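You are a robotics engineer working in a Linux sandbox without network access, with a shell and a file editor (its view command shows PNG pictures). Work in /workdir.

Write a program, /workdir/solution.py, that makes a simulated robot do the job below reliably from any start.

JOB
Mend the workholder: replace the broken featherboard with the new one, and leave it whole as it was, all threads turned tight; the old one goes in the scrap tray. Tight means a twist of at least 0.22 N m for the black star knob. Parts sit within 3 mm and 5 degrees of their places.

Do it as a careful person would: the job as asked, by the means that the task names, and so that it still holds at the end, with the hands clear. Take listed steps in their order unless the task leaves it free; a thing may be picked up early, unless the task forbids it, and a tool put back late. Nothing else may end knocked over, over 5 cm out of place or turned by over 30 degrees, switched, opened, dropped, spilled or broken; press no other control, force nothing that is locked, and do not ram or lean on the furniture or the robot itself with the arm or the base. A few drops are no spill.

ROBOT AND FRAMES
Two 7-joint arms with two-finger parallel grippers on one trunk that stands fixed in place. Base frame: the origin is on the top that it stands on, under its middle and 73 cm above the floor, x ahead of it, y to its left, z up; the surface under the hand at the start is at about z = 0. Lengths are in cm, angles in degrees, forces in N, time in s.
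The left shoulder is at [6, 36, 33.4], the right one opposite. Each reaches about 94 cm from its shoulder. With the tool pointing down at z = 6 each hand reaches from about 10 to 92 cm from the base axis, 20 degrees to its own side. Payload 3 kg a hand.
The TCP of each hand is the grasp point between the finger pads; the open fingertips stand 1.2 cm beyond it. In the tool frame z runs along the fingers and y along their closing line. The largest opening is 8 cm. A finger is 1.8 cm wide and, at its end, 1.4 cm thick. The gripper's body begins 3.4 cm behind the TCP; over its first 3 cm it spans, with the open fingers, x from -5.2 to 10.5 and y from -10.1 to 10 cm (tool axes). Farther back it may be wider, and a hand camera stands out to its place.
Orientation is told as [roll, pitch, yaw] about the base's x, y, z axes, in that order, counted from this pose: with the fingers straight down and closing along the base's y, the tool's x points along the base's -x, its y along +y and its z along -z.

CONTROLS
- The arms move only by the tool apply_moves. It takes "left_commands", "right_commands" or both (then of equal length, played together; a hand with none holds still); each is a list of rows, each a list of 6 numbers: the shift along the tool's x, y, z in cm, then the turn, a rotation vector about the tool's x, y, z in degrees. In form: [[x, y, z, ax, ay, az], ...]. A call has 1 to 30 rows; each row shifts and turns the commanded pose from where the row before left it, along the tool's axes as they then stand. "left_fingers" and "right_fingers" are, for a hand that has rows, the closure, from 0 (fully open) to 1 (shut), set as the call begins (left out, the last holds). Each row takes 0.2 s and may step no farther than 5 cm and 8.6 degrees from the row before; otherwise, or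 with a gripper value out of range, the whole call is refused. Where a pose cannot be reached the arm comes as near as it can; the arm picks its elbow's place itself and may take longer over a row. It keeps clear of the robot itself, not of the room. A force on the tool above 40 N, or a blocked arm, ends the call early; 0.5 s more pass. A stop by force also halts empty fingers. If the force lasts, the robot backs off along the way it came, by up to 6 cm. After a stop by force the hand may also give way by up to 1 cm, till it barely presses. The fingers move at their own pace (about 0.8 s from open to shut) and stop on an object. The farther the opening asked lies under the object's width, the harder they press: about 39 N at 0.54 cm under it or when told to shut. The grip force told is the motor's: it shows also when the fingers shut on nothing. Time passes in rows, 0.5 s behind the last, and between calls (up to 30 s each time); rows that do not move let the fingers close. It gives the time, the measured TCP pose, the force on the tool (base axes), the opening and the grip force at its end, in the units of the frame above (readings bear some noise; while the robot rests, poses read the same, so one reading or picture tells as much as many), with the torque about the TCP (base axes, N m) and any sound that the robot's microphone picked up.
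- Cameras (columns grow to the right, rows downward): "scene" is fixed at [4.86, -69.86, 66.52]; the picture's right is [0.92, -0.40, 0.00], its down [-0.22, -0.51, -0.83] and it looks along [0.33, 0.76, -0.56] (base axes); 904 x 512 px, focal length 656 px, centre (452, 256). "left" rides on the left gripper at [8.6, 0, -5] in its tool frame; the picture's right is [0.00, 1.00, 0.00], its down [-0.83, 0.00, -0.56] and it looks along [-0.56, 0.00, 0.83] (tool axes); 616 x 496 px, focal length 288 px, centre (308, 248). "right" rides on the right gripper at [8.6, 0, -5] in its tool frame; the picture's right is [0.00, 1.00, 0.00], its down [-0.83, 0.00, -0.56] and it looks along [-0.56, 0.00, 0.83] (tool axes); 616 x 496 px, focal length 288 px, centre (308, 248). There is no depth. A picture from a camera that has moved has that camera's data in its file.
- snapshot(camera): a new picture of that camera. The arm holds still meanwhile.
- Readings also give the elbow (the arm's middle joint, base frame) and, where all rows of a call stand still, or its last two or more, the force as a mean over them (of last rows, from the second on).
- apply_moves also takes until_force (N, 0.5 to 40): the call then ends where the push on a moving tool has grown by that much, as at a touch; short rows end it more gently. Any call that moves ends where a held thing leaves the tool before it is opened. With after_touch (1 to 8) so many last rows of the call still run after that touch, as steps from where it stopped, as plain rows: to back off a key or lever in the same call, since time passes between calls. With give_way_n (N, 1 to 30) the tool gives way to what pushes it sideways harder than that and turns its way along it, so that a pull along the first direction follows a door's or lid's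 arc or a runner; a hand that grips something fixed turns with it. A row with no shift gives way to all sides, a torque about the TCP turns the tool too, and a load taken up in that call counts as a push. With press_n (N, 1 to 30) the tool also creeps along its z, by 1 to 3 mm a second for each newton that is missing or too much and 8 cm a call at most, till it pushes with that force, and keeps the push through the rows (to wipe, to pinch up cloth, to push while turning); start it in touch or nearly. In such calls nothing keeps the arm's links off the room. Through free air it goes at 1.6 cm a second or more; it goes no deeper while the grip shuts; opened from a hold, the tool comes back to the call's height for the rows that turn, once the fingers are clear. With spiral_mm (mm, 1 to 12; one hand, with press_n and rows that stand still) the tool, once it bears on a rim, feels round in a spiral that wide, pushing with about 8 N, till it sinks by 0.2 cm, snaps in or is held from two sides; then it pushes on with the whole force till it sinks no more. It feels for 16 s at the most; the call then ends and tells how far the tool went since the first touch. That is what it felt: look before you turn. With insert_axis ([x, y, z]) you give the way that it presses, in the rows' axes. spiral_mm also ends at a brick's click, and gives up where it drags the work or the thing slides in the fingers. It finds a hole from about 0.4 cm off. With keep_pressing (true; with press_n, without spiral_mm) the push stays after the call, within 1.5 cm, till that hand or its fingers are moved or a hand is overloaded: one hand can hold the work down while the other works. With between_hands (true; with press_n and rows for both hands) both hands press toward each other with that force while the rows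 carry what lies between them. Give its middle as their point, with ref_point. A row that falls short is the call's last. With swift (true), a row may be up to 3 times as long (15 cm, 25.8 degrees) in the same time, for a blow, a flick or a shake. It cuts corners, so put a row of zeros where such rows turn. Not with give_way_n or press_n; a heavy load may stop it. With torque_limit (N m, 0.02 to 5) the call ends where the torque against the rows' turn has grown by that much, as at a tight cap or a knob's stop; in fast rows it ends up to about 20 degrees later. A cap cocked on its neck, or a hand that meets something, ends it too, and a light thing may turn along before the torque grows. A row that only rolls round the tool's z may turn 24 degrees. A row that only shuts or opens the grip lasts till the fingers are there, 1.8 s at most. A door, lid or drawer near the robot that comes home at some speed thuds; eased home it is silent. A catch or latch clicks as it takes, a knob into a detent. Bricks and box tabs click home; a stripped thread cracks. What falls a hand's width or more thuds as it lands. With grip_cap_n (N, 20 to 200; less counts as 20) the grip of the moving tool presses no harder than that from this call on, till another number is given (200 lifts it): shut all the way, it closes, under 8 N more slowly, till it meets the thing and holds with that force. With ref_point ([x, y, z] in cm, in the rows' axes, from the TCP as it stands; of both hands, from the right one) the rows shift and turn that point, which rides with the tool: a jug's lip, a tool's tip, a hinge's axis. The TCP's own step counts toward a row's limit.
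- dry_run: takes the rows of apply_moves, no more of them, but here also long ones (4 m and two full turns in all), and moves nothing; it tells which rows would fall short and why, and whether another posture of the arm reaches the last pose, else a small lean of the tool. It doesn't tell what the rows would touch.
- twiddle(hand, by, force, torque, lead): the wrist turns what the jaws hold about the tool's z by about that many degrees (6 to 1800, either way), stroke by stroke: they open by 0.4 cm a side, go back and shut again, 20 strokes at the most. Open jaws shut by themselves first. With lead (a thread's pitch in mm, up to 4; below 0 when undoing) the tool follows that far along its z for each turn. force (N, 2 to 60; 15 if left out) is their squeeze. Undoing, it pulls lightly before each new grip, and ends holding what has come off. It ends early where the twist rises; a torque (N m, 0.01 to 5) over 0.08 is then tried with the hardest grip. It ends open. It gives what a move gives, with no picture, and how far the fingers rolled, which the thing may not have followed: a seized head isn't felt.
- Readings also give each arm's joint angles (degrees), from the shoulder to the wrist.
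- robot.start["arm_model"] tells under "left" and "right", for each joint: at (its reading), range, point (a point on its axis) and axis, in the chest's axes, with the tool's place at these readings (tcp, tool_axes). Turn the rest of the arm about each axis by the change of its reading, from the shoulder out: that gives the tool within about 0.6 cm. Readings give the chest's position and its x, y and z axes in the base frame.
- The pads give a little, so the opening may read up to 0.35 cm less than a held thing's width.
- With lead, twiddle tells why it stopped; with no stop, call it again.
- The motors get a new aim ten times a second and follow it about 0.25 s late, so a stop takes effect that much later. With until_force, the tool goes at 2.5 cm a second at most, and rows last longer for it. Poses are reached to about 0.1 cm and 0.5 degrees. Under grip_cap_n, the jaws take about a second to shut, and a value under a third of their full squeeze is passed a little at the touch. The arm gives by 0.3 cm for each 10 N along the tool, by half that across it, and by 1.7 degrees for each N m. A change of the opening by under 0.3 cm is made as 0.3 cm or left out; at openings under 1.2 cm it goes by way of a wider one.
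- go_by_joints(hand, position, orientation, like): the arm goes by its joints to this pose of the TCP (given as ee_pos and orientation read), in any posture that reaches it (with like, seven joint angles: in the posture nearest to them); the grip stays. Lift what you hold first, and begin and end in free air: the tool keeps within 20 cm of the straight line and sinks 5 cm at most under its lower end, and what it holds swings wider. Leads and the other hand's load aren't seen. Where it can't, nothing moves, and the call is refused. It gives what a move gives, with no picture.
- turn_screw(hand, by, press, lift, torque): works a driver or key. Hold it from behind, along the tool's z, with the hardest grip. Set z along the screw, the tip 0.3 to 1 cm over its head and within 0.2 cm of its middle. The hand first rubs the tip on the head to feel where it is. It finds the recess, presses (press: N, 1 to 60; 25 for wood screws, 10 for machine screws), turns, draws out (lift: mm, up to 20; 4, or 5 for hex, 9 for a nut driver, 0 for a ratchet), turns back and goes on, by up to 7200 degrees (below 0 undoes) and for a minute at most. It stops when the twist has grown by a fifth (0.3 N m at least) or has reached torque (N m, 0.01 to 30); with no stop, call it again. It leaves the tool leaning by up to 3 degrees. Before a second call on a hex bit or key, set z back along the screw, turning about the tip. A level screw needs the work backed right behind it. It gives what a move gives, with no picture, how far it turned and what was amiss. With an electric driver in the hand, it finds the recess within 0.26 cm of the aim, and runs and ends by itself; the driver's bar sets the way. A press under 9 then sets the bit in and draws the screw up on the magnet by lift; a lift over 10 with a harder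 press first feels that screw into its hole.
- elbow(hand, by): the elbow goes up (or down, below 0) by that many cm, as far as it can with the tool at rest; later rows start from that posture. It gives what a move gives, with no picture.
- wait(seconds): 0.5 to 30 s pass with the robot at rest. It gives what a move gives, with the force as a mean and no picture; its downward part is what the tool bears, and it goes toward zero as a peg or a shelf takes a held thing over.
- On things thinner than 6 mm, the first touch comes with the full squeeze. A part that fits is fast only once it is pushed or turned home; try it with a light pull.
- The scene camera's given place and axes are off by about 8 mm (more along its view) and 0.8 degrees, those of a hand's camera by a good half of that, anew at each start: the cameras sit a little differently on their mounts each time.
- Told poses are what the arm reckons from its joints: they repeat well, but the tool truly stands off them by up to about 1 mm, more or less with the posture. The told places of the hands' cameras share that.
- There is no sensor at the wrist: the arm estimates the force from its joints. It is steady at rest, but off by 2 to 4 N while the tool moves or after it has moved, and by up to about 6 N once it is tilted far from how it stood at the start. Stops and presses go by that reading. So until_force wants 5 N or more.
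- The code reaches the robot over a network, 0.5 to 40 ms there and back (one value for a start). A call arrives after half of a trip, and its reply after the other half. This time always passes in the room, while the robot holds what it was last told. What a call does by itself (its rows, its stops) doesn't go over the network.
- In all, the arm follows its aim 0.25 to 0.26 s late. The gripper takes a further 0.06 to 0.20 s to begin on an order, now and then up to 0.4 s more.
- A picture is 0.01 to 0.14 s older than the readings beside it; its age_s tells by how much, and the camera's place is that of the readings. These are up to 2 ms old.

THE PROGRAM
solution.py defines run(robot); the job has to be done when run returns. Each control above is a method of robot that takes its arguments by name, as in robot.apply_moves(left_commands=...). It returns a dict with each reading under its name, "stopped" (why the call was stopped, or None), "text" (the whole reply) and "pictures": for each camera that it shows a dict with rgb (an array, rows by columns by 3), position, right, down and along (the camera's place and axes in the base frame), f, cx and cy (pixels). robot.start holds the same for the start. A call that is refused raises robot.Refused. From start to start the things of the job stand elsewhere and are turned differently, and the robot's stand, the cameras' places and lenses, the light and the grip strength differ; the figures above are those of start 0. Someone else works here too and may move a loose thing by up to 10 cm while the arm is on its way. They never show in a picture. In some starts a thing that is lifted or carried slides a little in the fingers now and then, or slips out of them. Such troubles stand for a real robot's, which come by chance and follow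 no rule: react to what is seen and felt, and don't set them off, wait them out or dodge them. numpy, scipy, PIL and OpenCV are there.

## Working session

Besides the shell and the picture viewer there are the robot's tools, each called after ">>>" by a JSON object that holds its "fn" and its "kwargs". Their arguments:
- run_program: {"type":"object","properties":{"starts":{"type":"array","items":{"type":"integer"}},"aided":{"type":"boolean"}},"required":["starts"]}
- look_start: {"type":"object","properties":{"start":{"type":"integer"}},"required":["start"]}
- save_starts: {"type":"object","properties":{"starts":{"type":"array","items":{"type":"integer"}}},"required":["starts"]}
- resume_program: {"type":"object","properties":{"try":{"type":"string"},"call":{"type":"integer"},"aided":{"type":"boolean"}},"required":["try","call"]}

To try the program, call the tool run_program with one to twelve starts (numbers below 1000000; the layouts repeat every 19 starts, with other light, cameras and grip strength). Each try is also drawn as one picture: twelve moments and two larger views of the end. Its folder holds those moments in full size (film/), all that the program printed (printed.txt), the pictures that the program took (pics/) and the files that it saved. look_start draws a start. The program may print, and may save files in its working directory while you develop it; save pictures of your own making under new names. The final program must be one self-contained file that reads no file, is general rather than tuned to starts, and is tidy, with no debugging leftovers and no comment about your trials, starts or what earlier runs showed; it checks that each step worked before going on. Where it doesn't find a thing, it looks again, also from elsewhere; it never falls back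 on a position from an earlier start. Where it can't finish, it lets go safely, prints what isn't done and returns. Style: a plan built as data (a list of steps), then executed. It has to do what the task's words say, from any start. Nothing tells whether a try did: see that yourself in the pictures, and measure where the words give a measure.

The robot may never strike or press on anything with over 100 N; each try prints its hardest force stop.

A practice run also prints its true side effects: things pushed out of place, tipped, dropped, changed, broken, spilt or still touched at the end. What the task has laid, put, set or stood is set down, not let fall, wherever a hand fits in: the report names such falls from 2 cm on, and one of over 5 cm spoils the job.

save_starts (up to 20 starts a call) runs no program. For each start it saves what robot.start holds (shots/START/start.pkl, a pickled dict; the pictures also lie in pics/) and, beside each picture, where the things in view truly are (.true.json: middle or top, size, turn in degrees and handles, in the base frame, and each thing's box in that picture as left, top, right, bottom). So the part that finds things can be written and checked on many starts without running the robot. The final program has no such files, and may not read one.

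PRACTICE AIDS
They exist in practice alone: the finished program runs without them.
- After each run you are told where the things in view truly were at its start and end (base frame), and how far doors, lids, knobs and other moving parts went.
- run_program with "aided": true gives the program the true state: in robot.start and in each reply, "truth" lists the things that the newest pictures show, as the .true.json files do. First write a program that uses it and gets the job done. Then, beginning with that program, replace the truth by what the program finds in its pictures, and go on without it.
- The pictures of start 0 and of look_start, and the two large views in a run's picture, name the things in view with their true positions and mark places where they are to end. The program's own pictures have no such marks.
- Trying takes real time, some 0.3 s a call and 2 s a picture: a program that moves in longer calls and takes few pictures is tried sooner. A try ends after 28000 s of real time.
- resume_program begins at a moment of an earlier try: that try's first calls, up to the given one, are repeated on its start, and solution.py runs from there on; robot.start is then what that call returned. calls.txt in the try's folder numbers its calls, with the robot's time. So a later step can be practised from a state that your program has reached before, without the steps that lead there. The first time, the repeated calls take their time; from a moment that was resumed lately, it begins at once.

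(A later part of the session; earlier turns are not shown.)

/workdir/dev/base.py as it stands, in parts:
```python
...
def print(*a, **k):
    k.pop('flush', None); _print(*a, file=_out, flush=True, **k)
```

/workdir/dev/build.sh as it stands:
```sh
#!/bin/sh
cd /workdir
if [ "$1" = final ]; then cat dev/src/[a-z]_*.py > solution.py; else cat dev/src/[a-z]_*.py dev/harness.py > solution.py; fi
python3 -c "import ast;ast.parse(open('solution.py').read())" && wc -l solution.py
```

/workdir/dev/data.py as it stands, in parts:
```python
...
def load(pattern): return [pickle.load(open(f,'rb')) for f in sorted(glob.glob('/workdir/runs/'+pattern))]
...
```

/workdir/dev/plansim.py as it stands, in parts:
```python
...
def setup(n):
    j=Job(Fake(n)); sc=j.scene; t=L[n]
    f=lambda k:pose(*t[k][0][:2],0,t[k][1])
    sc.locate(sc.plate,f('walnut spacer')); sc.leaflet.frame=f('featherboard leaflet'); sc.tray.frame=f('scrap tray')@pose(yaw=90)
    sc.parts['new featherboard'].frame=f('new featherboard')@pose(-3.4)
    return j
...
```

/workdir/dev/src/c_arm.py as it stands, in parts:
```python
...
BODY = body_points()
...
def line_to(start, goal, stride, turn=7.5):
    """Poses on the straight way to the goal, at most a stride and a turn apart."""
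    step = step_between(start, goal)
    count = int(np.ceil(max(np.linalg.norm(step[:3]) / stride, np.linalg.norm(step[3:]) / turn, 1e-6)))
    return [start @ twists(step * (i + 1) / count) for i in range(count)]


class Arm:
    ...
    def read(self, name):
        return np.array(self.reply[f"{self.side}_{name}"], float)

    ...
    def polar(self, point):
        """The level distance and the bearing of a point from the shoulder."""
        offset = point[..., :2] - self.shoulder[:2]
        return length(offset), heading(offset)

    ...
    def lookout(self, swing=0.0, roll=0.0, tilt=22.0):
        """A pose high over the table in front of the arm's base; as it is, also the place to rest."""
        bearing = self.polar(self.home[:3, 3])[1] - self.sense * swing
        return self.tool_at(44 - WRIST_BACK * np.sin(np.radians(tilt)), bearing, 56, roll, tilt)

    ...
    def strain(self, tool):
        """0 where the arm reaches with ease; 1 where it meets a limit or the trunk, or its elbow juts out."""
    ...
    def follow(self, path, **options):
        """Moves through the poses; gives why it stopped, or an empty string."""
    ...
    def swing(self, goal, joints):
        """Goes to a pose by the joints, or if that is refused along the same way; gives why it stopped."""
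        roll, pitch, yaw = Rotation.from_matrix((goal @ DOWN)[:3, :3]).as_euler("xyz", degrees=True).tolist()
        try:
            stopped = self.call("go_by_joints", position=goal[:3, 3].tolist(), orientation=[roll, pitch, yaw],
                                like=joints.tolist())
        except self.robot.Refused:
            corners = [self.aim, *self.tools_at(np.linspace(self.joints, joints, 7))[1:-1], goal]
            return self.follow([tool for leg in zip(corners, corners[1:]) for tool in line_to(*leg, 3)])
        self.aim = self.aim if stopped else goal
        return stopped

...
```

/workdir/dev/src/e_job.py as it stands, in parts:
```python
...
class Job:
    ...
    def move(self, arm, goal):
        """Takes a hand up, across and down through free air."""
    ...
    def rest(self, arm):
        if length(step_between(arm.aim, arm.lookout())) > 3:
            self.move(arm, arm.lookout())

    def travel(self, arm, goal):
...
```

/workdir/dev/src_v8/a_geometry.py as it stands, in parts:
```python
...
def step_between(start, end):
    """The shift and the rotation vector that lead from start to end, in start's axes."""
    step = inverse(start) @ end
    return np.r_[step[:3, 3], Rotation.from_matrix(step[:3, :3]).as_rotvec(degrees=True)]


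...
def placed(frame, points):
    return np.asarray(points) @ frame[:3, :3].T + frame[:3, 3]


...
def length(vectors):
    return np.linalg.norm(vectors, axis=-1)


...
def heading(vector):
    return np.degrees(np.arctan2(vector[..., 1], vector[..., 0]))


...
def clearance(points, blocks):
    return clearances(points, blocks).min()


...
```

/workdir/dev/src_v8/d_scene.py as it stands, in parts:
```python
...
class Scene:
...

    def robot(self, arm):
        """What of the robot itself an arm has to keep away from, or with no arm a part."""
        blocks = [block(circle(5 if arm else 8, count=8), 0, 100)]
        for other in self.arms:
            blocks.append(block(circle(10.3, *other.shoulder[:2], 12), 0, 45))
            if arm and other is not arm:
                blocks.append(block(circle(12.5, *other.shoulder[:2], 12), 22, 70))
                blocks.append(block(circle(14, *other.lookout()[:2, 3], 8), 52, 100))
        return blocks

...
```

```bash
cd /workdir && cat dev/plansim.py | head -60; python3 - <<'EOF'
import pickle,glob,numpy as np
rows=[]
for f in sorted(glob.glob('/workdir/shots/*/start.pkl'),key=lambda s:int(s.split('/')[-2]))[:20]:
    s=pickle.load(open(f,'rb'))
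    l=np.array(s['left_ee_pos']); r=np.array(s['right_ee_pos'])
    bl=np.degrees(np.arctan2(l[1]-36,l[0]-6)); br=np.degrees(np.arctan2(r[1]+36,r[0]-6))
    print(f.split('/')[-2], l, round(bl), r, round(br))
EOF
cat layouts.txt | head -25
```

```text
import glob,sys,pickle,re,time,ast
exec(''.join(open(f).read() for f in sorted(glob.glob('/workdir/dev/src/[a-e]_*.py'))))
np.set_printoptions(precision=1,suppress=True,linewidth=220)
L=pickle.load(open('/workdir/dev/lay.pkl','rb')); L[16]['scrap tray']=([27,18,0],-90)
class Fake:
    Refused=RuntimeError
    def __init__(s,n): s.start=pickle.load(open(f'/workdir/shots/{n}/start.pkl','rb'))
def setup(n):
    j=Job(Fake(n)); sc=j.scene; t=L[n]
    f=lambda k:pose(*t[k][0][:2],0,t[k][1])
    sc.locate(sc.plate,f('walnut spacer')); sc.leaflet.frame=f('featherboard leaflet'); sc.tray.frame=f('scrap tray')@pose(yaw=90)
    sc.parts['new featherboard'].frame=f('new featherboard')@pose(-3.4)
    return j
def drawmap(sc,marks=()):
    im=np.full((330,260,3),255,'u1'); P=lambda p:(np.c_[(p[:,0]+15)*2.4,(80-p[:,1])*2.4]).astype('i4')
    for t in [sc.plate,sc.leaflet,sc.tray,*sc.parts.values()]:
        if t.frame is None or t.on_studs: continue
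        pts=t.kind.shape.points(t.frame) if t is not sc.leaflet else placed(t.frame,at_height(rectangle(-21,21,-9.6,9.6),0))
        col={'o':(0,140,255),'n':(0,200,200),'s':(0,0,160),'w':(0,120,0)}.get(t.name[0],(0,0,0))
        cv2.polylines(im,[cv2.convexHull(P(pts))],True,col)
    for c,r in (((0,0),7),((6,36),9),((6,-36),9)): cv2.polylines(im,[P(circle(r,*c))],True,(128,128,128))
    cv2.polylines(im,[P(placed(sc.plate.frame,at_height(rectangle(-58,80,-46,39),0)))],True,(255,0,0))
    return im
def sim(n):
    j=setup(n); sc=j.scene; out=[]; t0=time.process_time(); im=None
    holds=[sc.holds(p,p.frame,True) for p in sc.parts.values() if p.on_studs]
    costs=[sum(min([h.cost for h in s if h.arm is a],default=NO_WAY) for s in holds) for a in j.arms]
    a=j.arms[int(np.argmin(costs))]; a.calibrated=True; sc.measurer=a
    sc.reserve([p for p in sc.parts.values() if p.on_studs and p.kind is not OLD_BOARD])
    for step in PLAN:
        if step[0] not in('put_aside','scrap','fit','screw_on'): continue
        if step[0]=='scrap': im=drawmap(sc)
        p=sc.parts[step[1]]; target={'put_aside':'table','scrap':'tray'}.get(step[0],'studs')
        for _ in range(4):
            hold,stop=sc.route(p,target)
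            if hold is None: out.append(f'{p.name[:8]}:FAIL'); print(n,*out); return drawmap(sc)
            hold.arm.calibrated=True
            if p.on_studs or target=='studs' and not stop: sc.measurer=hold.arm
            p.on_studs=False; hold.arm.part=p
            c,pl=sc.berth(hold.arm,p,hold.grasp,'table' if stop else target,stop or sc.places(p,target)); hold.arm.part=None
            p.frame=pl; out.append(f"{''.join(w[0] for w in p.name.split())}:{hold.arm.side[0].upper()}{hold.cost:.0f}+{c:.0f}{'>' if stop else ''}")
            if not stop: p.on_studs=target=='studs'; break
    print(n,*out,'cpu %.0f'%(time.process_time()-t0),flush=True); return im
if __name__=='__main__':
    ns=[int(a) for a in sys.argv[1:]] or range(19)
    ims=[]
    for n in ns:
        im=sim(n); cv2.putText(im,str(n),(5,20),0,.7,(0,0,0)); ims.append(im)
    while len(ims)%7 and len(ims)>7: ims.append(ims[0]*0+255)
    cv2.imwrite('/workdir/m.png',np.vstack([np.hstack(ims[i:i+7]) for i in range(0,len(ims),7)]))
0 [54.42 27.15 34.36] -10 [ 64.26 -24.99  33.98] 11
1 [56.83 18.99 32.42] -19 [ 52.28 -26.72  33.14] 11
2 [43.81 50.9  36.76] 22 [53.11  5.18 31.67] 41
3 [64.47 15.1  35.92] -20 [ 56.77 -32.88  35.88] 4
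4 [53.56 38.94 35.2 ] 4 [47.9  -7.48 33.95] 34
5 [45.01 49.19 36.92] 19 [48.55  0.16 33.78] 40
6 [50.68 35.56 38.05] -1 [ 53.93 -14.72  28.64] 24
7 [45.29 49.63 33.26] 19 [57.65  1.09 38.47] 36
8 [59.8  11.99 33.16] -24 [ 54.13 -32.24  29.88] 4
9 [50.34 44.54 32.62] 11 [47.78 -8.6  33.19] 33
10 [53.85  9.48 32.94] -29 [ 47.4  -27.67  36.95] 11
11 [42.79 51.98 38.57] 23 [54.89 10.95 31.7 ] 44
12 [64.52 14.96 34.03] -20 [ 50.47 -27.43  28.08] 11
13 [39.64 46.63 38.61] 18 [56.    9.   35.66] 42
14 [56.07 38.48 37.77] 3 [ 66.51 -11.3   28.17] 22
15 [32.99 45.54 29.89] 19 [56.22  1.31 38.26] 37
16 [63.53 14.21 37.52] -21 [ 52.17 -29.42  28.37] 8
17 [49.94 25.64 30.7 ] -13 [ 63.77 -16.55  36.27] 19
18 [55.46 14.03 34.17] -24 [ 49.89 -25.4   28.98] 14
0 [54.42, 27.15, 34.36] [64.26, -24.99, 33.98] [0.0, 0.0, 0.0] [0.0, 0.0, 0.1] [  4.86 -69.86  66.52] 656.5 287.5 287.5 [-0.01, 0.0, 33.42]
     new featherboard [20.1, -15.5, 0.7] [19.8, 5.4, 1.4] 40.0 True
     walnut spacer [40.5, 5.5, 4.2] [12.0, 4.0, 2.0] -90.0 True
     orange featherboard [40.5, 2.1, 5.9] [19.8, 5.4, 1.4] -90.0 True
     thick brass washer [40.5, 9.5, 7.0] [2.8, 2.8, 0.8] -90.0 True
     thick brass washer [40.5, 1.5, 7.0] [2.8, 2.8, 0.8] -90.0 True
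     black star knob [40.5, 9.5, 8.7] [4.3, 3.8, 2.7] -90.0 True
     black star knob [40.5, 1.5, 8.7] [4.3, 3.8, 2.7] -90.0 True
     broken featherboard [40.5, 2.1, 2.5] [19.8, 5.4, 1.4] -90.0 True
     scrap tray [48.2, 34.5, 1.5] [11.0, 24.0, 3.0] -74.0 True
     featherboard leaflet [66.5, 2.3, 13.3] [42.0, 19.3, 26.5] -92.0 True
1 [56.83, 18.99, 32.42] [52.28, -26.72, 33.14] [0.0, 0.0, 0.0] [0.0, 0.0, 0.0] [  -6.25 -104.9    81.99] 703.4 287.5 287.5 [0.01, 0.01, 33.39]
     new featherboard [31.0, -30.3, 0.7] [19.8, 5.4, 1.4] -103.0 True
     walnut spacer [35.5, 0.5, 4.2] [12.0, 4.0, 2.0] -90.0 True
     orange featherboard [35.5, -2.9, 5.9] [19.8, 5.4, 1.4] -90.0 True
     thick brass washer [35.5, 4.5, 7.0] [2.8, 2.8, 0.8] -90.0 True
     thick brass washer [35.5, -3.5, 7.0] [2.8, 2.8, 0.8] -90.0 True
     black star knob [35.5, 4.5, 8.7] [4.3, 3.8, 2.7] -90.0 True
     black star knob [35.5, -3.5, 8.7] [4.3, 3.8, 2.7] -90.0 True
     broken featherboard [35.5, -2.9, 2.5] [19.8, 5.4, 1.4] -90.0 True
     featherboard leaflet [55.6, -3.5, 13.3] [42.0, 19.3, 26.5] -82.0 True
     scrap tray [25.2, 18.2, 1.5] [11.0, 24.0, 3.0] -75.0 True
2 [43.81, 50.9, 36.76] [53.11, 5.18, 31.67] [0.0, 0.0, 0.0] [0.0, 0.0, 0.0] [-16.01 -30.71  65.4 ] 607.7 287.5 287.5 [0.0, -0.01, 33.39]
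     new featherboard [29.2, -1.4, 0.7] [19.8, 5.4, 1.4] 121.0 True
     walnut spacer [35.5, 25.5, 4.2] [12.0, 4.0, 2.0] -90.0 True
```

```bash
cd /workdir && python3 - <<'EOF'
import pickle,cv2,numpy as np
ims=[]
for n in (0,1,2,4,5,7,8,11,12,14,15,17):
    s=pickle.load(open(f'shots/{n}/start.pkl','rb'))
    im=cv2.resize(s['pictures']['scene']['rgb'][...,::-1],(600,340),interpolation=cv2.INTER_AREA).copy()
    cv2.putText(im,str(n),(5,25),0,.9,(0,255,255),2); ims.append(im)
cv2.imwrite('m.png',np.vstack([np.hstack(ims[i:i+3]) for i in range(0,12,3)]))
EOF
```

```text
(no output)
```

View /workdir/m.png

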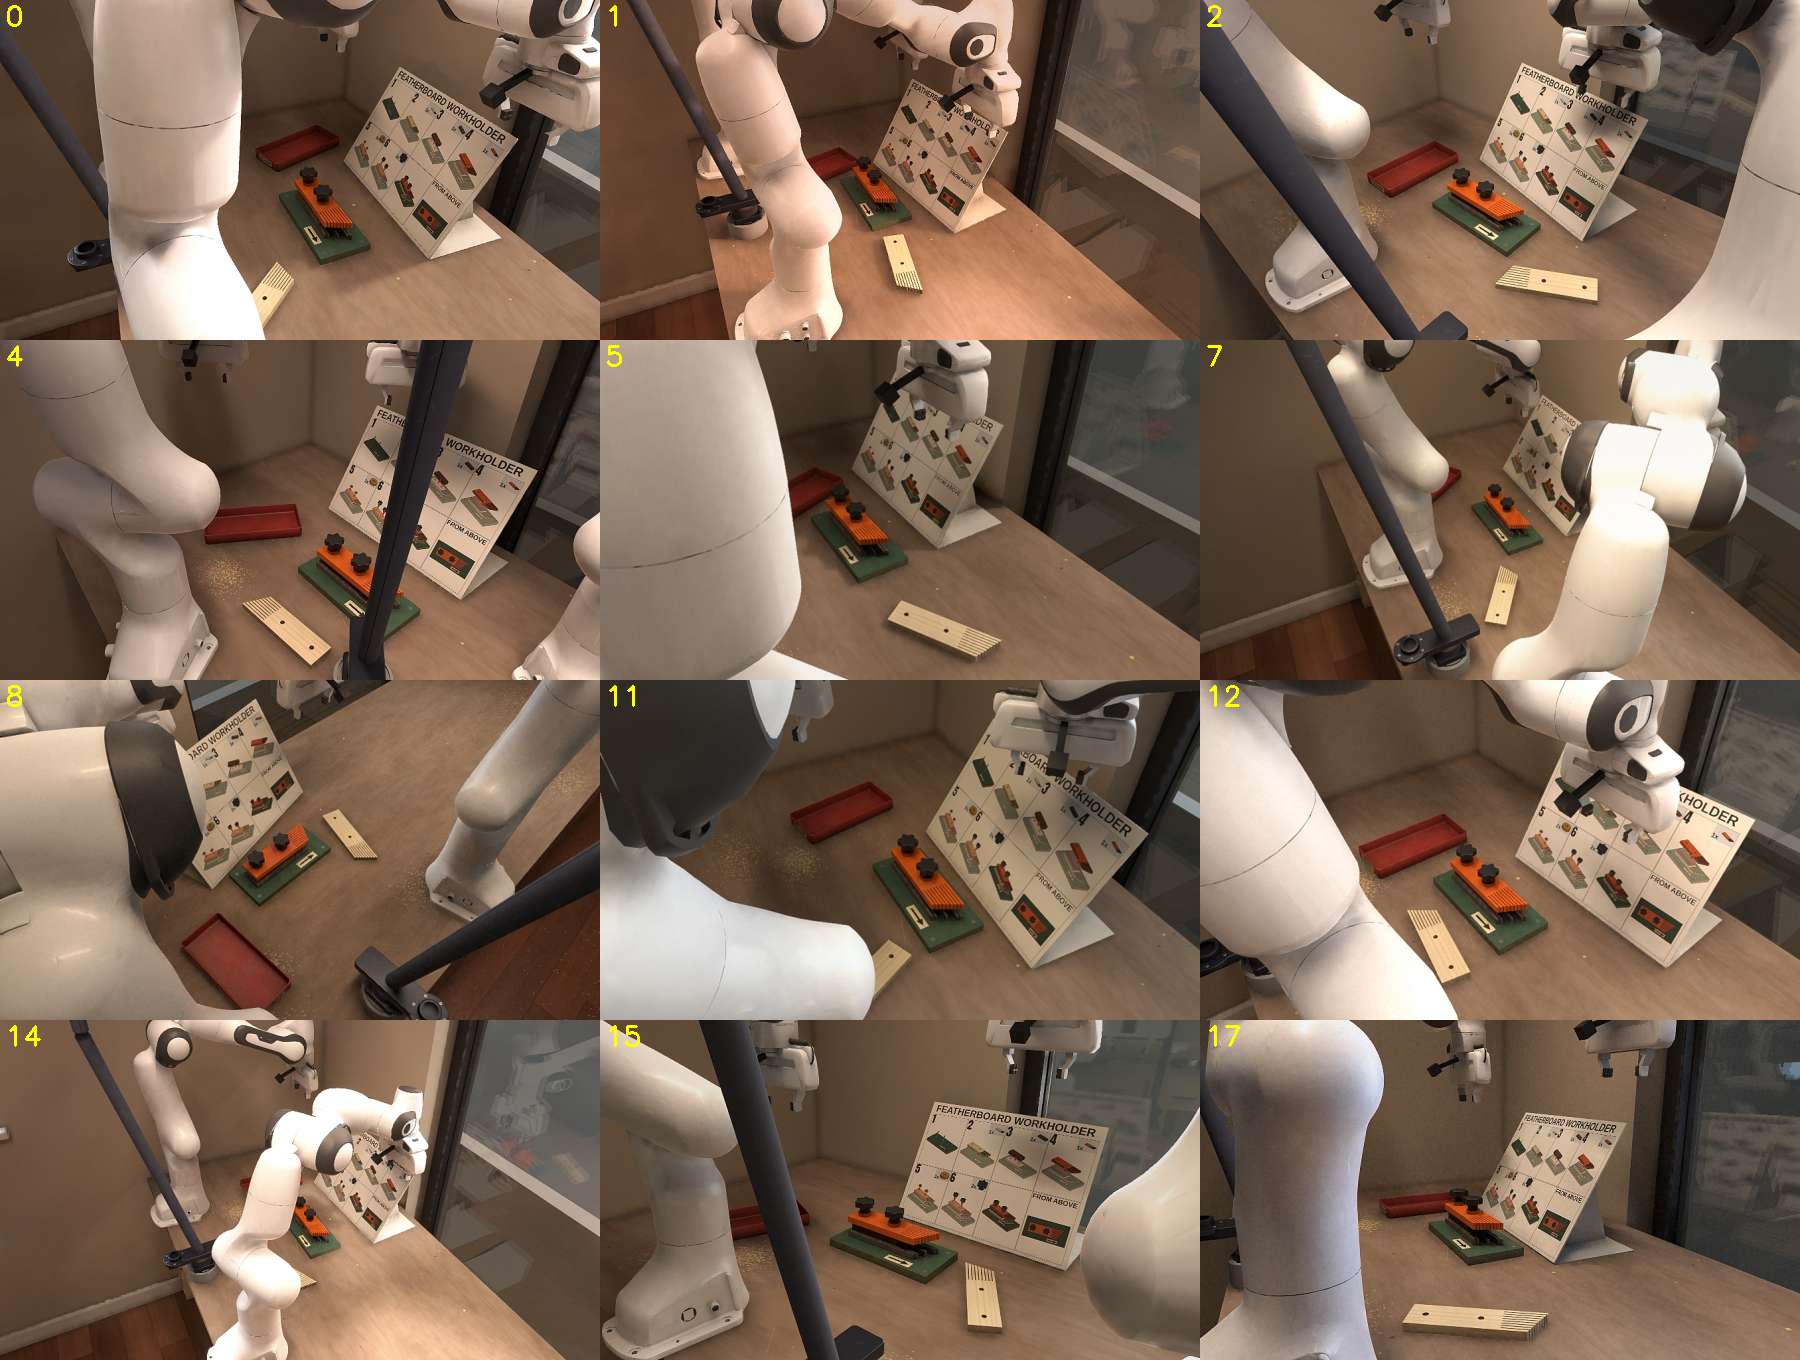

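```bash
cd /workdir && python3 - <<'EOF'
def sub(p, *pairs):
    s=open(p).read()
    for old,new in pairs:
        assert s.count(old)==1, old
        s=s.replace(old,new)
    open(p,'w').write(s)
sub('dev/src/c_arm.py',
 ('''            return self.follow([tool for leg in zip(corners, corners[1:]) for tool in line_to(*leg, 3)])
        self.aim = self.aim if stopped else goal
''','''            path = [tool for leg in zip(corners, corners[1:]) for tool in line_to(*leg, 3)]
            stopped = self.follow(path, until_force=15)
        self.aim = self.tool if stopped else goal
'''),
 ('''"""A pose high over the table in front of the arm's base; as it is, also the place to rest."""''',
  '''"""A pose high over the table in front of the arm's base, swung inward by an angle."""'''),
 ('''or if that is refused along the same way; gives why it stopped."""''','''or if that is refused warily along the same way; gives why it stopped."""'''))
sub('dev/src/d_scene.py',
 ('''    def robot(self, arm):
''','''    def parking(self, arm):
        """Where an idle arm waits out of the other one's way: as far outward as the walls are known to allow."""
        walls = self.walls()
        tools = (arm.lookout(swing) for swing in (-45, -30, -15) if walls)
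        return next((tool for tool in tools if clearance(placed(tool, BODY), walls) > 9), arm.lookout())

    def robot(self, arm):
'''),
 ("*other.lookout()[:2, 3], 8)","*self.parking(other)[:2, 3], 8)"))
sub('dev/src/e_job.py',
 ('''        if length(step_between(arm.aim, arm.lookout())) > 3:
            self.move(arm, arm.lookout())
''','''        parking = self.scene.parking(arm)
        if length(step_between(arm.aim, parking)) > 3:
            self.move(arm, parking)
'''))
EOF
sed -n 74,80p dev/src/a_geometry.py; sed -n 143,154p dev/src/a_geometry.py
cat > /tmp/pk.py <<'EOF'
import sys; sys.argv=['x']
src=open('/workdir/dev/plansim.py').read().split("if __name__")[0]; exec(src)
for n in range(19):
    j=setup(n); sc=j.scene; out=[]
    for a in j.arms:
        p=sc.parking(a)
        out.append(f"{a.side} home {a.polar(a.home[:3,3])[1]:4.0f} park {a.polar(p[:3,3])[1]:4.0f} at {p[:2,3]} wall {clearance(placed(p,BODY),sc.walls()):4.0f} strain {float(a.strain(p)):.1f}")
    print(n, round(float(heading(sc.plate.frame[:,0]))), sc.plate.frame[:2,3], *out)
EOF
python3 /tmp/pk.py; python3 dev/plansim.py | cut -c1-200
```

```text
def length(vectors):
    return np.linalg.norm(vectors, axis=-1)


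def unit(vectors):


def clearances(points, blocks):
    """How far each point keeps outside the blocks; below 0 it lies in one."""
    columns = np.vstack([points.T, np.ones(len(points))])
    return reduce(np.minimum, ((planes @ columns).max(0) for planes in blocks), np.full(len(points), np.inf))


def clearance(points, blocks):
    return clearances(points, blocks).min()


0 -90 [40.5  5.5] left home  -10 park    5 at [42.1 38.9] wall   13 strain 0.0 right home   11 park  -34 at [ 35.9 -56.4] wall   24 strain 0.0
1 -90 [35.5  0.5] left home  -19 park   -4 at [42.2 33.8] wall   11 strain 0.0 right home   11 park  -34 at [ 36.2 -56.1] wall   19 strain 0.0
2 -90 [35.5 25.5] left home   22 park   37 at [35.1 57.6] wall    9 strain 0.0 right home   41 park   -4 at [ 42.2 -38.4] wall   11 strain 0.0
3 -90 [40.5 -4.5] left home  -20 park   -5 at [42.1 33.1] wall    9 strain 0.0 right home    4 park  -41 at [ 33.1 -60. ] wall   28 strain 0.0
4 -135 [25.5  3.5] left home    4 park    4 at [42.2 38.2] wall    3 strain 0.0 right home   34 park   34 at [ 36.  -15.6] wall    6 strain 0.0
5 -90 [40.5 20.5] left home   19 park   19 at [40.3 47.6] wall   17 strain 0.0 right home   40 park   -5 at [ 42.1 -38.9] wall   16 strain 0.0
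6 -90 [40.5 10.5] left home   -1 park   14 at [41.1 45. ] wall   11 strain 0.0 right home   24 park  -21 at [ 39.8 -49. ] wall   19 strain 0.0
7 -90 [35.5 40.5] left home   19 park   64 at [21.8 68.6] wall   10 strain 0.0 right home   36 park   -9 at [ 41.8 -41.9] wall   12 strain 0.0
8 -90 [40.5 -4.5] left home  -24 park   -9 at [41.8 30.3] wall   12 strain 0.0 right home    4 park  -41 at [ 33.5 -59.6] wall   27 strain 0.0
9 -135 [32.5 10.6] left home   11 park   11 at [41.6 42.9] wall    9 strain 0.0 right home   33 park   33 at [ 36.3 -16.1] wall    5 strain 0.0
10 -90 [40.5 -4.5] left home  -29 park  -14 at [41.2 27.2] wall   15 strain 0.0 right home   11 park  -34 at [ 36.2 -56.1] wall   24 strain 0.0
11 -135 [53.7 31.8] left home   23 park   68 at [19.3 69.7] wall   35 strain 0.0 right home   44 park   44 at [ 32.1 -10.9] wall   13 strain 0.0
12 -90 [40.5 -4.5] left home  -20 park   -5 at [42.1 33. ] wall    9 strain 0.0 right home   11 park  -34 at [ 36.  -56.3] wall   24 strain 0.0
13 -90 [40.5 45.5] left home   18 park   63 at [22.7 68.2] wall   15 strain 0.0 right home   42 park   -3 at [ 42.2 -37.9] wall   16 strain 0.0
14 -90 [40.5  5.5] left home    3 park    3 at [42.2 37.8] wall   14 strain 0.0 right home   22 park  -23 at [ 39.4 -50. ] wall   20 strain 0.0
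15 -90 [40.5 25.5] left home   19 park   34 at [35.9 56.5] wall   10 strain 0.0 right home   37 park   -8 at [ 41.9 -41.3] wall   17 strain 0.0
16 -90 [40.5 -4.5] left home  -21 park   -6 at [42.1 32.4] wall   10 strain 0.0 right home    8 park  -37 at [ 35.  -57.8] wall   26 strain 0.0
17 -90 [40.5  5.5] left home  -13 park    2 at [42.2 37.1] wall   15 strain 0.0 right home   19 park  -26 at [ 38.5 -52.1] wall   21 strain 0.0
18 -90 [40.5 -4.5] left home  -24 park   -9 at [41.8 30.4] wall   12 strain 0.0 right home   14 park  -31 at [ 36.9 -54.9] wall   23 strain 0.0
0 rk:L0+1 fk:L0+2 rw:L0+1 fw:L0+2 of:L0+2 s:L0+2 bf:L0+2 nf:L2+1> nf:L0+0 s:L0+0 of:L0+0 fw:L0+0 rw:L0+0 fk:L0+0 rk:L0+0 cpu 18
1 rk:L0+3 fk:L0+3 rw:L0+2 fw:L0+3 of:L0+2 s:L0+2 bf:R3+2 nf:L0+0 s:L0+0 of:L0+0 fw:L0+0 rw:L0+0 fk:L0+0 rk:L0+0 cpu 48
2 rk:R0+2 fk:R0+3 rw:R0+1 fw:R0+3 of:R1+2 s:R0+3 bf:L4+4 nf:L2+1 s:R1+0 of:R1+0 fw:R0+0 rw:R0+0 fk:R1+0 rk:R0+0 cpu 58
3 rk:L0+1 fk:L0+1 rw:L0+1 fw:L0+1 of:L0+1 s:L0+2 bf:L0+2 nf:R3+0 s:L0+0 of:L0+0 fw:L0+0 rw:L0+0 fk:L0+0 rk:L0+0 cpu 18
4 rk:L0+3 fk:L0+5 rw:L0+3 fw:R2+2 of:L0+3 s:R0+2 bf:R0+2 nf:R2+0 s:R0+0 of:L0+0 fw:R0+0 rw:R1+0 fk:L2+0 rk:L0+0 cpu 78
5 rk:L0+2 fk:L0+2 rw:L0+2 fw:L0+2 of:L0+2 s:L0+2 bf:L0+3 nf:L0+0 s:L0+0 of:L0+0 fw:L0+0 rw:L0+0 fk:L0+0 rk:L0+0 cpu 20
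6 rk:L0+2 fk:L0+2 rw:L0+2 fw:L0+2 of:L0+1 s:L0+2 bf:L0+2 nf:L0+0 s:L0+0 of:L0+0 fw:L0+0 rw:L0+0 fk:L0+0 rk:L0+0 cpu 20
7 rk:L2+2 fk:L3+2 rw:L2+2 fw:L3+3 of:L2+2 s:L2+2 bf:L3+2 nf:L3+2 s:L0+2 of:L0+2 fw:L0+3 rw:L0+2 fk:L0+3 rk:L0+2 cpu 45
8 rk:L0+2 fk:L0+2 rw:L0+2 fw:L0+2 of:L0+1 s:L0+2 bf:L0+4 nf:L0+0 s:L0+0 of:L0+0 fw:L0+0 rw:L0+0 fk:L0+0 rk:L0+0 cpu 26
9 rk:R2+1 fk:R0+1 rw:R0+2 fw:R0+2 of:R0+1 s:L0+2 bf:L0+2 nf:L0+0 s:L0+0 of:R0+0 fw:R0+0 rw:R1+0 fk:R0+0 rk:R0+0 cpu 68
10 rk:L0+1 fk:L0+2 rw:L0+2 fw:L0+2 of:L0+1 s:L0+2 bf:L0+2 nf:R3+0 s:L0+0 of:L0+0 fw:L0+0 rw:L0+0 fk:L0+0 rk:L0+0 cpu 23
11 rk:L0+1 fk:L0+1 rw:L0+1 fw:L0+2 of:L0+1 s:L0+2 bf:L0+2 nf:R2+0> nf:L0+0 s:L0+0 of:L0+0 fw:L0+0 rw:L0+0 fk:L0+0 rk:L0+0 cpu 26
12 rk:L0+1 fk:L0+1 rw:L0+2 fw:L0+2 of:L0+2 s:L0+2 bf:L0+2 nf:L1+0> nf:L0+0 s:L0+0 of:L0+0 fw:L0+0 rw:L0+0 fk:L0+0 rk:L0+0 cpu 17
13 rk:L0+1 fk:L0+2 rw:L0+2 fw:L0+2 of:L0+2 s:L0+2 bf:L0+2 nf:R7+0> nf:L0+0 s:L0+0 of:L0+0 fw:L0+0 rw:L0+0 fk:L0+0 rk:L0+0 cpu 16
14 rk:L0+1 fk:L0+2 rw:L0+2 fw:L0+2 of:L0+2 s:L0+2 bf:L0+4 nf:L0+0 s:L0+0 of:L0+0 fw:L0+0 rw:L0+0 fk:L0+0 rk:L0+0 cpu 18
15 rk:L0+2 fk:L0+2 rw:L0+2 fw:L0+2 of:L0+2 s:L0+2 bf:L0+5 nf:L1+0 s:L0+0 of:L0+0 fw:L0+0 rw:L0+0 fk:L0+0 rk:L0+0 cpu 14
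16 rk:L0+2 fk:L0+2 rw:L0+2 fw:L0+2 of:L0+1 s:L0+2 bf:L0+4 nf:L5+0> nf:L0+0 s:L0+0 of:L0+0 fw:L0+0 rw:L0+0 fk:L0+0 rk:L0+0 cpu 27
17 rk:L0+1 fk:L0+1 rw:L0+2 fw:L0+2 of:L0+1 s:L0+2 bf:L0+3 nf:L3+0> nf:L0+0 s:L0+0 of:L0+0 fw:L0+0 rw:L0+0 fk:L0+0 rk:L0+0 cpu 19
18 rk:L0+2 fk:L0+2 rw:L0+2 fw:L0+2 of:L0+2 s:L0+2 bf:L0+3 nf:L0+0 s:L0+0 of:L0+0 fw:L0+0 rw:L0+0 fk:L0+0 rk:L0+0 cpu 15
```

```bash
cd /workdir && dev/build.sh
```

```text
2116 solution.py
```

>>> {"fn": "run_program", "kwargs": {"starts": [120,93,192,193,216,201,202,203,205,206,194,199], "aided": true}}

```text
start 120: the program ran to its end; ended at 984 s after 460 calls; force stops 2, the hardest at 40 N; side effects: none; picture: runs/037_start120/film.png
truly, at the start (base frame, cm): new featherboard middle [38.8, -21.7, 0.7], turned -75.0 degrees; walnut spacer middle [40.5, 10.5, 4.2], turned -90.0 degrees; orange featherboard middle [40.5, 7.1, 5.9], turned -90.0 degrees; thick brass washer middle [40.5, 14.5, 7.0], turned -90.0 degrees; thick brass washer middle [40.5, 6.5, 7.0], turned -90.0 degrees; black star knob middle [40.5, 14.5, 8.7], turned -90.0 degrees; black star knob middle [40.5, 6.5, 8.7], turned -90.0 degrees; broken featherboard middle [40.5, 7.1, 2.5], turned -90.0 degrees; feather scrap top [53.1, 32.4, 0.4], turned -95.0 degrees; featherboard leaflet middle [63.6, 1.5, 13.3], turned -94.0 degrees; scrap tray middle [53.1, 32.4, 1.5], turned -95.0 degrees
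truly, at the end (base frame, cm): new featherboard middle [40.4, 7.1, 2.5], turned -90.0 degrees; walnut spacer middle [40.5, 10.4, 4.2], turned -91.0 degrees; orange featherboard middle [40.4, 7.0, 5.9], turned -90.0 degrees; thick brass washer middle [40.5, 14.6, 7.0], turned -97.0 degrees; thick brass washer middle [40.4, 6.5, 7.0], turned -37.0 degrees; black star knob middle [40.5, 14.5, 8.7], turned -128.0 degrees; black star knob middle [40.5, 6.5, 8.7], turned 49.0 degrees; broken featherboard middle [53.1, 32.3, 1.1], turned -6.0 degrees; feather scrap top [53.1, 32.4, 0.4], turned -95.0 degrees
The workholder is mended.

start 93: the program ran to its end; ended at 1318 s after 529 calls; force stops 0; side effects: none; picture: runs/037_start93/film.png
truly, at the start (base frame, cm): new featherboard middle [27.3, -31.2, 0.7], turned -34.0 degrees; walnut spacer middle [40.5, 5.5, 4.2], turned -90.0 degrees; orange featherboard middle [40.5, 2.1, 5.9], turned -90.0 degrees; thick brass washer middle [40.5, 9.5, 7.0], turned -90.0 degrees; thick brass washer middle [40.5, 1.5, 7.0], turned -90.0 degrees; black star knob middle [40.5, 9.5, 8.7], turned -90.0 degrees; black star knob middle [40.5, 1.5, 8.7], turned -90.0 degrees; broken featherboard middle [40.5, 2.1, 2.5], turned -90.0 degrees; feather scrap top [39.5, 32.1, 0.4], turned -90.0 degrees; scrap tray middle [39.5, 32.1, 1.5], turned -90.0 degrees; featherboard leaflet middle [59.7, 3.3, 13.3], turned -92.0 degrees
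truly, at the end (base frame, cm): new featherboard middle [40.5, 2.2, 2.5], turned -90.0 degrees; walnut spacer middle [40.4, 5.6, 4.2], turned -90.0 degrees; orange featherboard middle [40.4, 2.2, 5.9], turned -90.0 degrees; thick brass washer middle [40.5, 9.6, 7.0], turned -96.0 degrees; thick brass washer middle [40.5, 1.6, 7.0], turned -82.0 degrees; black star knob middle [40.5, 9.5, 8.7], turned -127.0 degrees; black star knob middle [40.5, 1.5, 8.7], turned 117.0 degrees; broken featherboard middle [39.4, 32.4, 1.1], turned 180.0 degrees; feather scrap top [39.5, 32.1, 0.4], turned -90.0 degrees
The workholder is mended.

start 192: the program ran to its end; ended at 1156 s after 513 calls; force stops 0; side effects: none; picture: runs/037_start192/film.png
truly, at the start (base frame, cm): new featherboard middle [29.2, -1.5, 0.7], turned 121.0 degrees; walnut spacer middle [35.5, 25.5, 4.2], turned -90.0 degrees; orange featherboard middle [35.5, 22.1, 5.9], turned -90.0 degrees; thick brass washer middle [35.5, 29.5, 7.0], turned -90.0 degrees; thick brass washer middle [35.5, 21.5, 7.0], turned -90.0 degrees; black star knob middle [35.5, 29.5, 8.7], turned -90.0 degrees; black star knob middle [35.5, 21.5, 8.7], turned -90.0 degrees; broken featherboard middle [35.5, 22.1, 2.5], turned -90.0 degrees; feather scrap top [36.4, 50.4, 0.4], turned -91.0 degrees; featherboard leaflet middle [57.9, 18.5, 13.3], turned -102.0 degrees; scrap tray middle [36.4, 50.4, 1.5], turned -91.0 degrees
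truly, at the end (base frame, cm): new featherboard middle [35.5, 22.1, 2.5], turned -89.0 degrees; walnut spacer middle [35.5, 25.6, 4.2], turned -90.0 degrees; orange featherboard middle [35.4, 22.1, 5.9], turned -90.0 degrees; thick brass washer middle [35.5, 29.5, 7.0], turned 29.0 degrees; thick brass washer middle [35.4, 21.5, 7.0], turned -82.0 degrees; black star knob middle [35.5, 29.5, 8.7], turned -129.0 degrees; black star knob middle [35.5, 21.5, 8.7], turned -59.0 degrees; broken featherboard middle [36.4, 50.4, 1.1], turned 0.0 degrees; feather scrap top [36.4, 50.4, 0.4], turned -91.0 degrees
The workholder is mended.

start 193: the program ran to its end; ended at 945 s after 449 calls; force stops 0; side effects: none; picture: runs/037_start193/film.png
truly, at the start (base frame, cm): new featherboard middle [41.0, -37.4, 0.7], turned -111.0 degrees; walnut spacer middle [40.5, -4.5, 4.2], turned -90.0 degrees; orange featherboard middle [40.5, -7.9, 5.9], turned -90.0 degrees; thick brass washer middle [40.5, -0.5, 7.0], turned -90.0 degrees; thick brass washer middle [40.5, -8.5, 7.0], turned -90.0 degrees; black star knob middle [40.5, -0.5, 8.7], turned -90.0 degrees; black star knob middle [40.5, -8.5, 8.7], turned -90.0 degrees; broken featherboard middle [40.5, -7.9, 2.5], turned -90.0 degrees; feather scrap top [34.0, 23.5, 0.4], turned -70.0 degrees; featherboard leaflet middle [64.6, 4.1, 13.3], turned -93.0 degrees; scrap tray middle [34.0, 23.5, 1.5], turned -70.0 degrees
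truly, at the end (base frame, cm): new featherboard middle [40.5, -7.9, 2.5], turned -90.0 degrees; walnut spacer middle [40.5, -4.4, 4.2], turned -90.0 degrees; orange featherboard middle [40.6, -7.8, 5.9], turned -90.0 degrees; thick brass washer middle [40.5, -0.4, 7.0], turned -98.0 degrees; thick brass washer middle [40.5, -8.4, 7.0], turned -97.0 degrees; black star knob middle [40.5, -0.5, 8.7], turned 109.0 degrees; black star knob middle [40.5, -8.5, 8.7], turned 55.0 degrees; broken featherboard middle [34.1, 23.7, 1.1], turned -160.0 degrees; feather scrap top [34.0, 23.5, 0.4], turned -70.0 degrees
The workholder is mended.

start 216: the program ran to its end; ended at 1062 s after 474 calls; force stops 1, the hardest at 40 N; side effects: none; picture: runs/037_start216/film.png
truly, at the start (base frame, cm): new featherboard middle [20.7, 11.5, 0.7], turned 50.0 degrees; walnut spacer middle [35.5, 40.5, 4.2], turned -90.0 degrees; orange featherboard middle [35.5, 37.1, 5.9], turned -90.0 degrees; thick brass washer middle [35.5, 44.5, 7.0], turned -90.0 degrees; thick brass washer middle [35.5, 36.5, 7.0], turned -90.0 degrees; black star knob middle [35.5, 44.5, 8.7], turned -90.0 degrees; black star knob middle [35.5, 36.5, 8.7], turned -90.0 degrees; broken featherboard middle [35.5, 37.1, 2.5], turned -90.0 degrees; feather scrap top [21.7, 65.9, 0.4], turned -56.0 degrees; featherboard leaflet middle [59.2, 44.4, 13.3], turned -91.0 degrees; scrap tray middle [21.7, 65.9, 1.5], turned -56.0 degrees
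truly, at the end (base frame, cm): new featherboard middle [35.5, 37.2, 2.5], turned -90.0 degrees; walnut spacer middle [35.5, 40.6, 4.2], turned -90.0 degrees; orange featherboard middle [35.6, 37.2, 5.9], turned -90.0 degrees; thick brass washer middle [35.6, 44.5, 7.0], turned 173.0 degrees; thick brass washer middle [35.5, 36.5, 7.0], turned 85.0 degrees; black star knob middle [35.5, 44.5, 8.7], turned 105.0 degrees; black star knob middle [35.5, 36.5, 8.7], turned -127.0 degrees; broken featherboard middle [22.0, 65.9, 1.1], turned -145.0 degrees
The workholder is mended.

start 201: the program ran to its end; ended at 1024 s after 463 calls; force stops 0; side effects: none; picture: runs/037_start201/film.png
truly, at the start (base frame, cm): new featherboard middle [27.7, 33.6, 0.7], turned 159.0 degrees; walnut spacer middle [53.7, 31.8, 4.2], turned -135.0 degrees; orange featherboard middle [51.3, 29.4, 5.9], turned -135.0 degrees; thick brass washer middle [56.6, 34.6, 7.0], turned -135.0 degrees; thick brass washer middle [50.9, 29.0, 7.0], turned -135.0 degrees; black star knob middle [56.6, 34.6, 8.7], turned -135.0 degrees; black star knob middle [50.9, 29.0, 8.7], turned -135.0 degrees; broken featherboard middle [51.3, 29.4, 2.5], turned -135.0 degrees; feather scrap top [71.9, 56.3, 0.4], turned -124.0 degrees; featherboard leaflet middle [62.4, 13.4, 13.3], turned -138.0 degrees
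truly, at the end (base frame, cm): new featherboard middle [51.2, 29.4, 2.5], turned -135.0 degrees; walnut spacer middle [53.7, 31.8, 4.2], turned -135.0 degrees; orange featherboard middle [51.3, 29.3, 5.9], turned -135.0 degrees; thick brass washer middle [56.6, 34.6, 7.0], turned -126.0 degrees; thick brass washer middle [50.8, 29.0, 7.0], turned 20.0 degrees; black star knob middle [56.6, 34.6, 8.7], turned 12.0 degrees; black star knob middle [50.9, 29.0, 8.7], turned 15.0 degrees; broken featherboard middle [71.9, 56.4, 1.1], turned -34.0 degrees; feather scrap top [71.9, 56.3, 0.4], turned -124.0 degrees
The workholder is mended.

start 202: the program ran to its end; ended at 975 s after 465 calls; force stops 0; side effects: none; picture: runs/037_start202/film.png
truly, at the start (base frame, cm): new featherboard middle [26.6, -11.0, 0.7], turned 81.0 degrees; orange featherboard middle [40.5, -7.9, 5.9], turned -90.0 degrees; thick brass washer middle [40.5, -0.5, 7.0], turned -90.0 degrees; thick brass washer middle [40.5, -8.5, 7.0], turned -90.0 degrees; black star knob middle [40.5, -0.5, 8.7], turned -90.0 degrees; black star knob middle [40.5, -8.5, 8.7], turned -90.0 degrees; broken featherboard middle [40.5, -7.9, 2.5], turned -90.0 degrees; feather scrap top [37.1, 18.2, 0.4], turned -88.0 degrees; featherboard leaflet middle [65.7, -19.2, 13.3], turned -87.0 degrees
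truly, at the end (base frame, cm): new featherboard middle [40.5, -7.9, 2.5], turned -90.0 degrees; walnut spacer middle [40.6, -4.5, 4.2], turned -90.0 degrees; orange featherboard middle [40.6, -7.9, 5.9], turned -90.0 degrees; thick brass washer middle [40.5, -0.5, 7.0], turned -98.0 degrees; thick brass washer middle [40.5, -8.4, 7.0], turned -84.0 degrees; black star knob middle [40.5, -0.5, 8.7], turned 114.0 degrees; black star knob middle [40.5, -8.5, 8.7], turned 119.0 degrees; broken featherboard middle [37.3, 18.1, 1.1], turned -178.0 degrees; feather scrap top [37.1, 18.2, 0.4], turned -88.0 degrees
The workholder is mended.

start 203: the program ran to its end; ended at 1020 s after 476 calls; force stops 0; side effects: none; picture: runs/037_start203/film.png
truly, at the start (base frame, cm): new featherboard middle [20.2, 20.1, 0.7], turned 46.0 degrees; walnut spacer middle [40.5, 45.5, 4.2], turned -90.0 degrees; orange featherboard middle [40.5, 42.1, 5.9], turned -90.0 degrees; thick brass washer middle [40.5, 49.5, 7.0], turned -90.0 degrees; thick brass washer middle [40.5, 41.5, 7.0], turned -90.0 degrees; black star knob middle [40.5, 49.5, 8.7], turned -90.0 degrees; black star knob middle [40.5, 41.5, 8.7], turned -90.0 degrees; broken featherboard middle [40.5, 42.1, 2.5], turned -90.0 degrees; feather scrap top [28.7, 73.4, 0.4], turned -78.0 degrees; featherboard leaflet middle [60.0, 40.4, 13.3], turned -95.0 degrees; scrap tray middle [28.7, 73.4, 1.5], turned -78.0 degrees
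truly, at the end (base frame, cm): new featherboard middle [40.4, 42.1, 2.5], turned -90.0 degrees; walnut spacer middle [40.5, 45.6, 4.2], turned -90.0 degrees; orange featherboard middle [40.6, 42.2, 5.9], turned -90.0 degrees; thick brass washer middle [40.5, 49.6, 7.0], turned -90.0 degrees; thick brass washer middle [40.4, 41.6, 7.0], turned -82.0 degrees; black star knob middle [40.5, 49.5, 8.7], turned -123.0 degrees; black star knob middle [40.5, 41.5, 8.7], turned 115.0 degrees; broken featherboard middle [28.7, 73.3, 1.1], turned 12.0 degrees; feather scrap top [28.7, 73.4, 0.4], turned -78.0 degrees
The workholder is mended.

start 205: the program ran to its end; ended at 1238 s after 524 calls; force stops 0; side effects: none; picture: runs/037_start205/film.png
truly, at the start (base frame, cm): new featherboard middle [37.3, -0.7, 0.7], turned 31.0 degrees; walnut spacer middle [40.5, 25.5, 4.2], turned -90.0 degrees; orange featherboard middle [40.5, 22.1, 5.9], turned -90.0 degrees; thick brass washer middle [40.5, 29.5, 7.0], turned -90.0 degrees; thick brass washer middle [40.5, 21.5, 7.0], turned -90.0 degrees; black star knob middle [40.5, 29.5, 8.7], turned -90.0 degrees; black star knob middle [40.5, 21.5, 8.7], turned -90.0 degrees; broken featherboard middle [40.5, 22.1, 2.5], turned -90.0 degrees; feather scrap top [30.1, 55.0, 0.4], turned -114.0 degrees; featherboard leaflet middle [65.1, 11.3, 13.3], turned -90.0 degrees; scrap tray middle [30.1, 55.0, 1.5], turned -114.0 degrees
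truly, at the end (base frame, cm): new featherboard middle [40.5, 22.0, 2.5], turned -90.0 degrees; walnut spacer middle [40.5, 25.5, 4.2], turned -90.0 degrees; orange featherboard middle [40.6, 22.1, 5.9], turned -90.0 degrees; thick brass washer middle [40.4, 29.5, 7.0], turned -53.0 degrees; thick brass washer middle [40.4, 21.5, 7.0], turned -32.0 degrees; black star knob middle [40.5, 29.5, 8.7], turned -49.0 degrees; black star knob middle [40.5, 21.5, 8.7], turned -44.0 degrees; broken featherboard middle [30.3, 55.1, 1.1], turned -24.0 degrees
The workholder is mended.

start 206: the program ran to its end; ended at 1047 s after 483 calls; force stops 0; side effects: none; picture: runs/037_start206/film.png
truly, at the start (base frame, cm): new featherboard middle [28.1, -30.0, 0.7], turned 81.0 degrees; walnut spacer middle [40.5, -4.5, 4.2], turned -90.0 degrees; orange featherboard middle [40.5, -7.9, 5.9], turned -90.0 degrees; thick brass washer middle [40.5, -0.5, 7.0], turned -90.0 degrees; thick brass washer middle [40.5, -8.5, 7.0], turned -90.0 degrees; black star knob middle [40.5, -0.5, 8.7], turned -90.0 degrees; black star knob middle [40.5, -8.5, 8.7], turned -90.0 degrees; broken featherboard middle [40.5, -7.9, 2.5], turned -90.0 degrees; feather scrap top [27.0, 20.3, 0.4], turned -77.0 degrees; featherboard leaflet middle [60.7, -9.8, 13.3], turned -84.0 degrees; scrap tray middle [27.0, 20.3, 1.5], turned -77.0 degrees
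truly, at the end (base frame, cm): new featherboard middle [40.5, -7.9, 2.5], turned -90.0 degrees; walnut spacer middle [40.4, -4.4, 4.2], turned -90.0 degrees; orange featherboard middle [40.4, -7.8, 5.9], turned -90.0 degrees; thick brass washer middle [40.6, -0.5, 7.0], turned -91.0 degrees; thick brass washer middle [40.4, -8.5, 7.0], turned -96.0 degrees; black star knob middle [40.5, -0.5, 8.7], turned 116.0 degrees; black star knob middle [40.5, -8.5, 8.7], turned 55.0 degrees; broken featherboard middle [27.2, 20.4, 1.1], turned -168.0 degrees; feather scrap top [27.0, 20.3, 0.4], turned -77.0 degrees
The workholder is mended.

start 194: the program ran to its end; ended at 1060 s after 478 calls; force stops 2, the hardest at 40 N; side effects: none; picture: runs/037_start194/film.png
truly, at the start (base frame, cm): new featherboard middle [11.6, 14.8, 0.7], turned 51.0 degrees; walnut spacer middle [25.5, 3.5, 4.2], turned -135.0 degrees; orange featherboard middle [23.0, 1.1, 5.9], turned -135.0 degrees; thick brass washer middle [28.3, 6.4, 7.0], turned -135.0 degrees; thick brass washer middle [22.6, 0.7, 7.0], turned -135.0 degrees; black star knob middle [28.3, 6.4, 8.7], turned -135.0 degrees; black star knob middle [22.6, 0.7, 8.7], turned -135.0 degrees; broken featherboard middle [23.0, 1.1, 2.5], turned -135.0 degrees; feather scrap top [42.5, 27.6, 0.4], turned -165.0 degrees; featherboard leaflet middle [44.9, -12.9, 13.3], turned -135.0 degrees; scrap tray middle [42.5, 27.6, 1.5], turned -165.0 degrees
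truly, at the end (base frame, cm): new featherboard middle [23.0, 1.0, 2.5], turned -135.0 degrees; walnut spacer middle [25.5, 3.5, 4.2], turned -135.0 degrees; orange featherboard middle [23.0, 1.1, 5.9], turned -135.0 degrees; thick brass washer middle [28.4, 6.3, 7.0], turned -144.0 degrees; thick brass washer middle [22.6, 0.7, 7.0], turned -134.0 degrees; black star knob middle [28.3, 6.4, 8.7], turned -130.0 degrees; black star knob middle [22.6, 0.7, 8.7], turned -17.0 degrees; broken featherboard middle [42.5, 27.5, 1.1], turned -75.0 degrees; feather scrap top [42.5, 27.6, 0.4], turned -165.0 degrees
The workholder is mended.

start 199: the program ran to its end; ended at 1116 s after 480 calls; force stops 1, the hardest at 40 N; side effects: none; picture: runs/037_start199/film.png
truly, at the start (base frame, cm): new featherboard middle [19.6, -15.2, 0.7], turned 140.0 degrees; walnut spacer middle [32.5, 10.6, 4.2], turned -135.0 degrees; orange featherboard middle [30.1, 8.2, 5.9], turned -135.0 degrees; thick brass washer middle [35.4, 13.4, 7.0], turned -135.0 degrees; thick brass washer middle [29.7, 7.8, 7.0], turned -135.0 degrees; black star knob middle [35.4, 13.4, 8.7], turned -135.0 degrees; black star knob middle [29.7, 7.8, 8.7], turned -135.0 degrees; broken featherboard middle [30.1, 8.2, 2.5], turned -135.0 degrees; feather scrap top [52.6, 34.3, 0.4], turned -138.0 degrees; featherboard leaflet middle [51.9, -6.4, 13.3], turned -133.0 degrees; scrap tray middle [52.6, 34.3, 1.5], turned -138.0 degrees
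truly, at the end (base frame, cm): new featherboard middle [30.0, 8.1, 2.5], turned -135.0 degrees; walnut spacer middle [32.5, 10.6, 4.2], turned -135.0 degrees; orange featherboard middle [30.0, 8.2, 5.9], turned -135.0 degrees; thick brass washer middle [35.3, 13.5, 7.0], turned -135.0 degrees; thick brass washer middle [29.7, 7.7, 7.0], turned -129.0 degrees; black star knob middle [35.4, 13.4, 8.7], turned -111.0 degrees; black star knob middle [29.7, 7.8, 8.7], turned 74.0 degrees; broken featherboard middle [53.1, 34.5, 1.1], turned -49.0 degrees; feather scrap top [52.6, 34.3, 0.4], turned -138.0 degrees
The workholder is mended.
```

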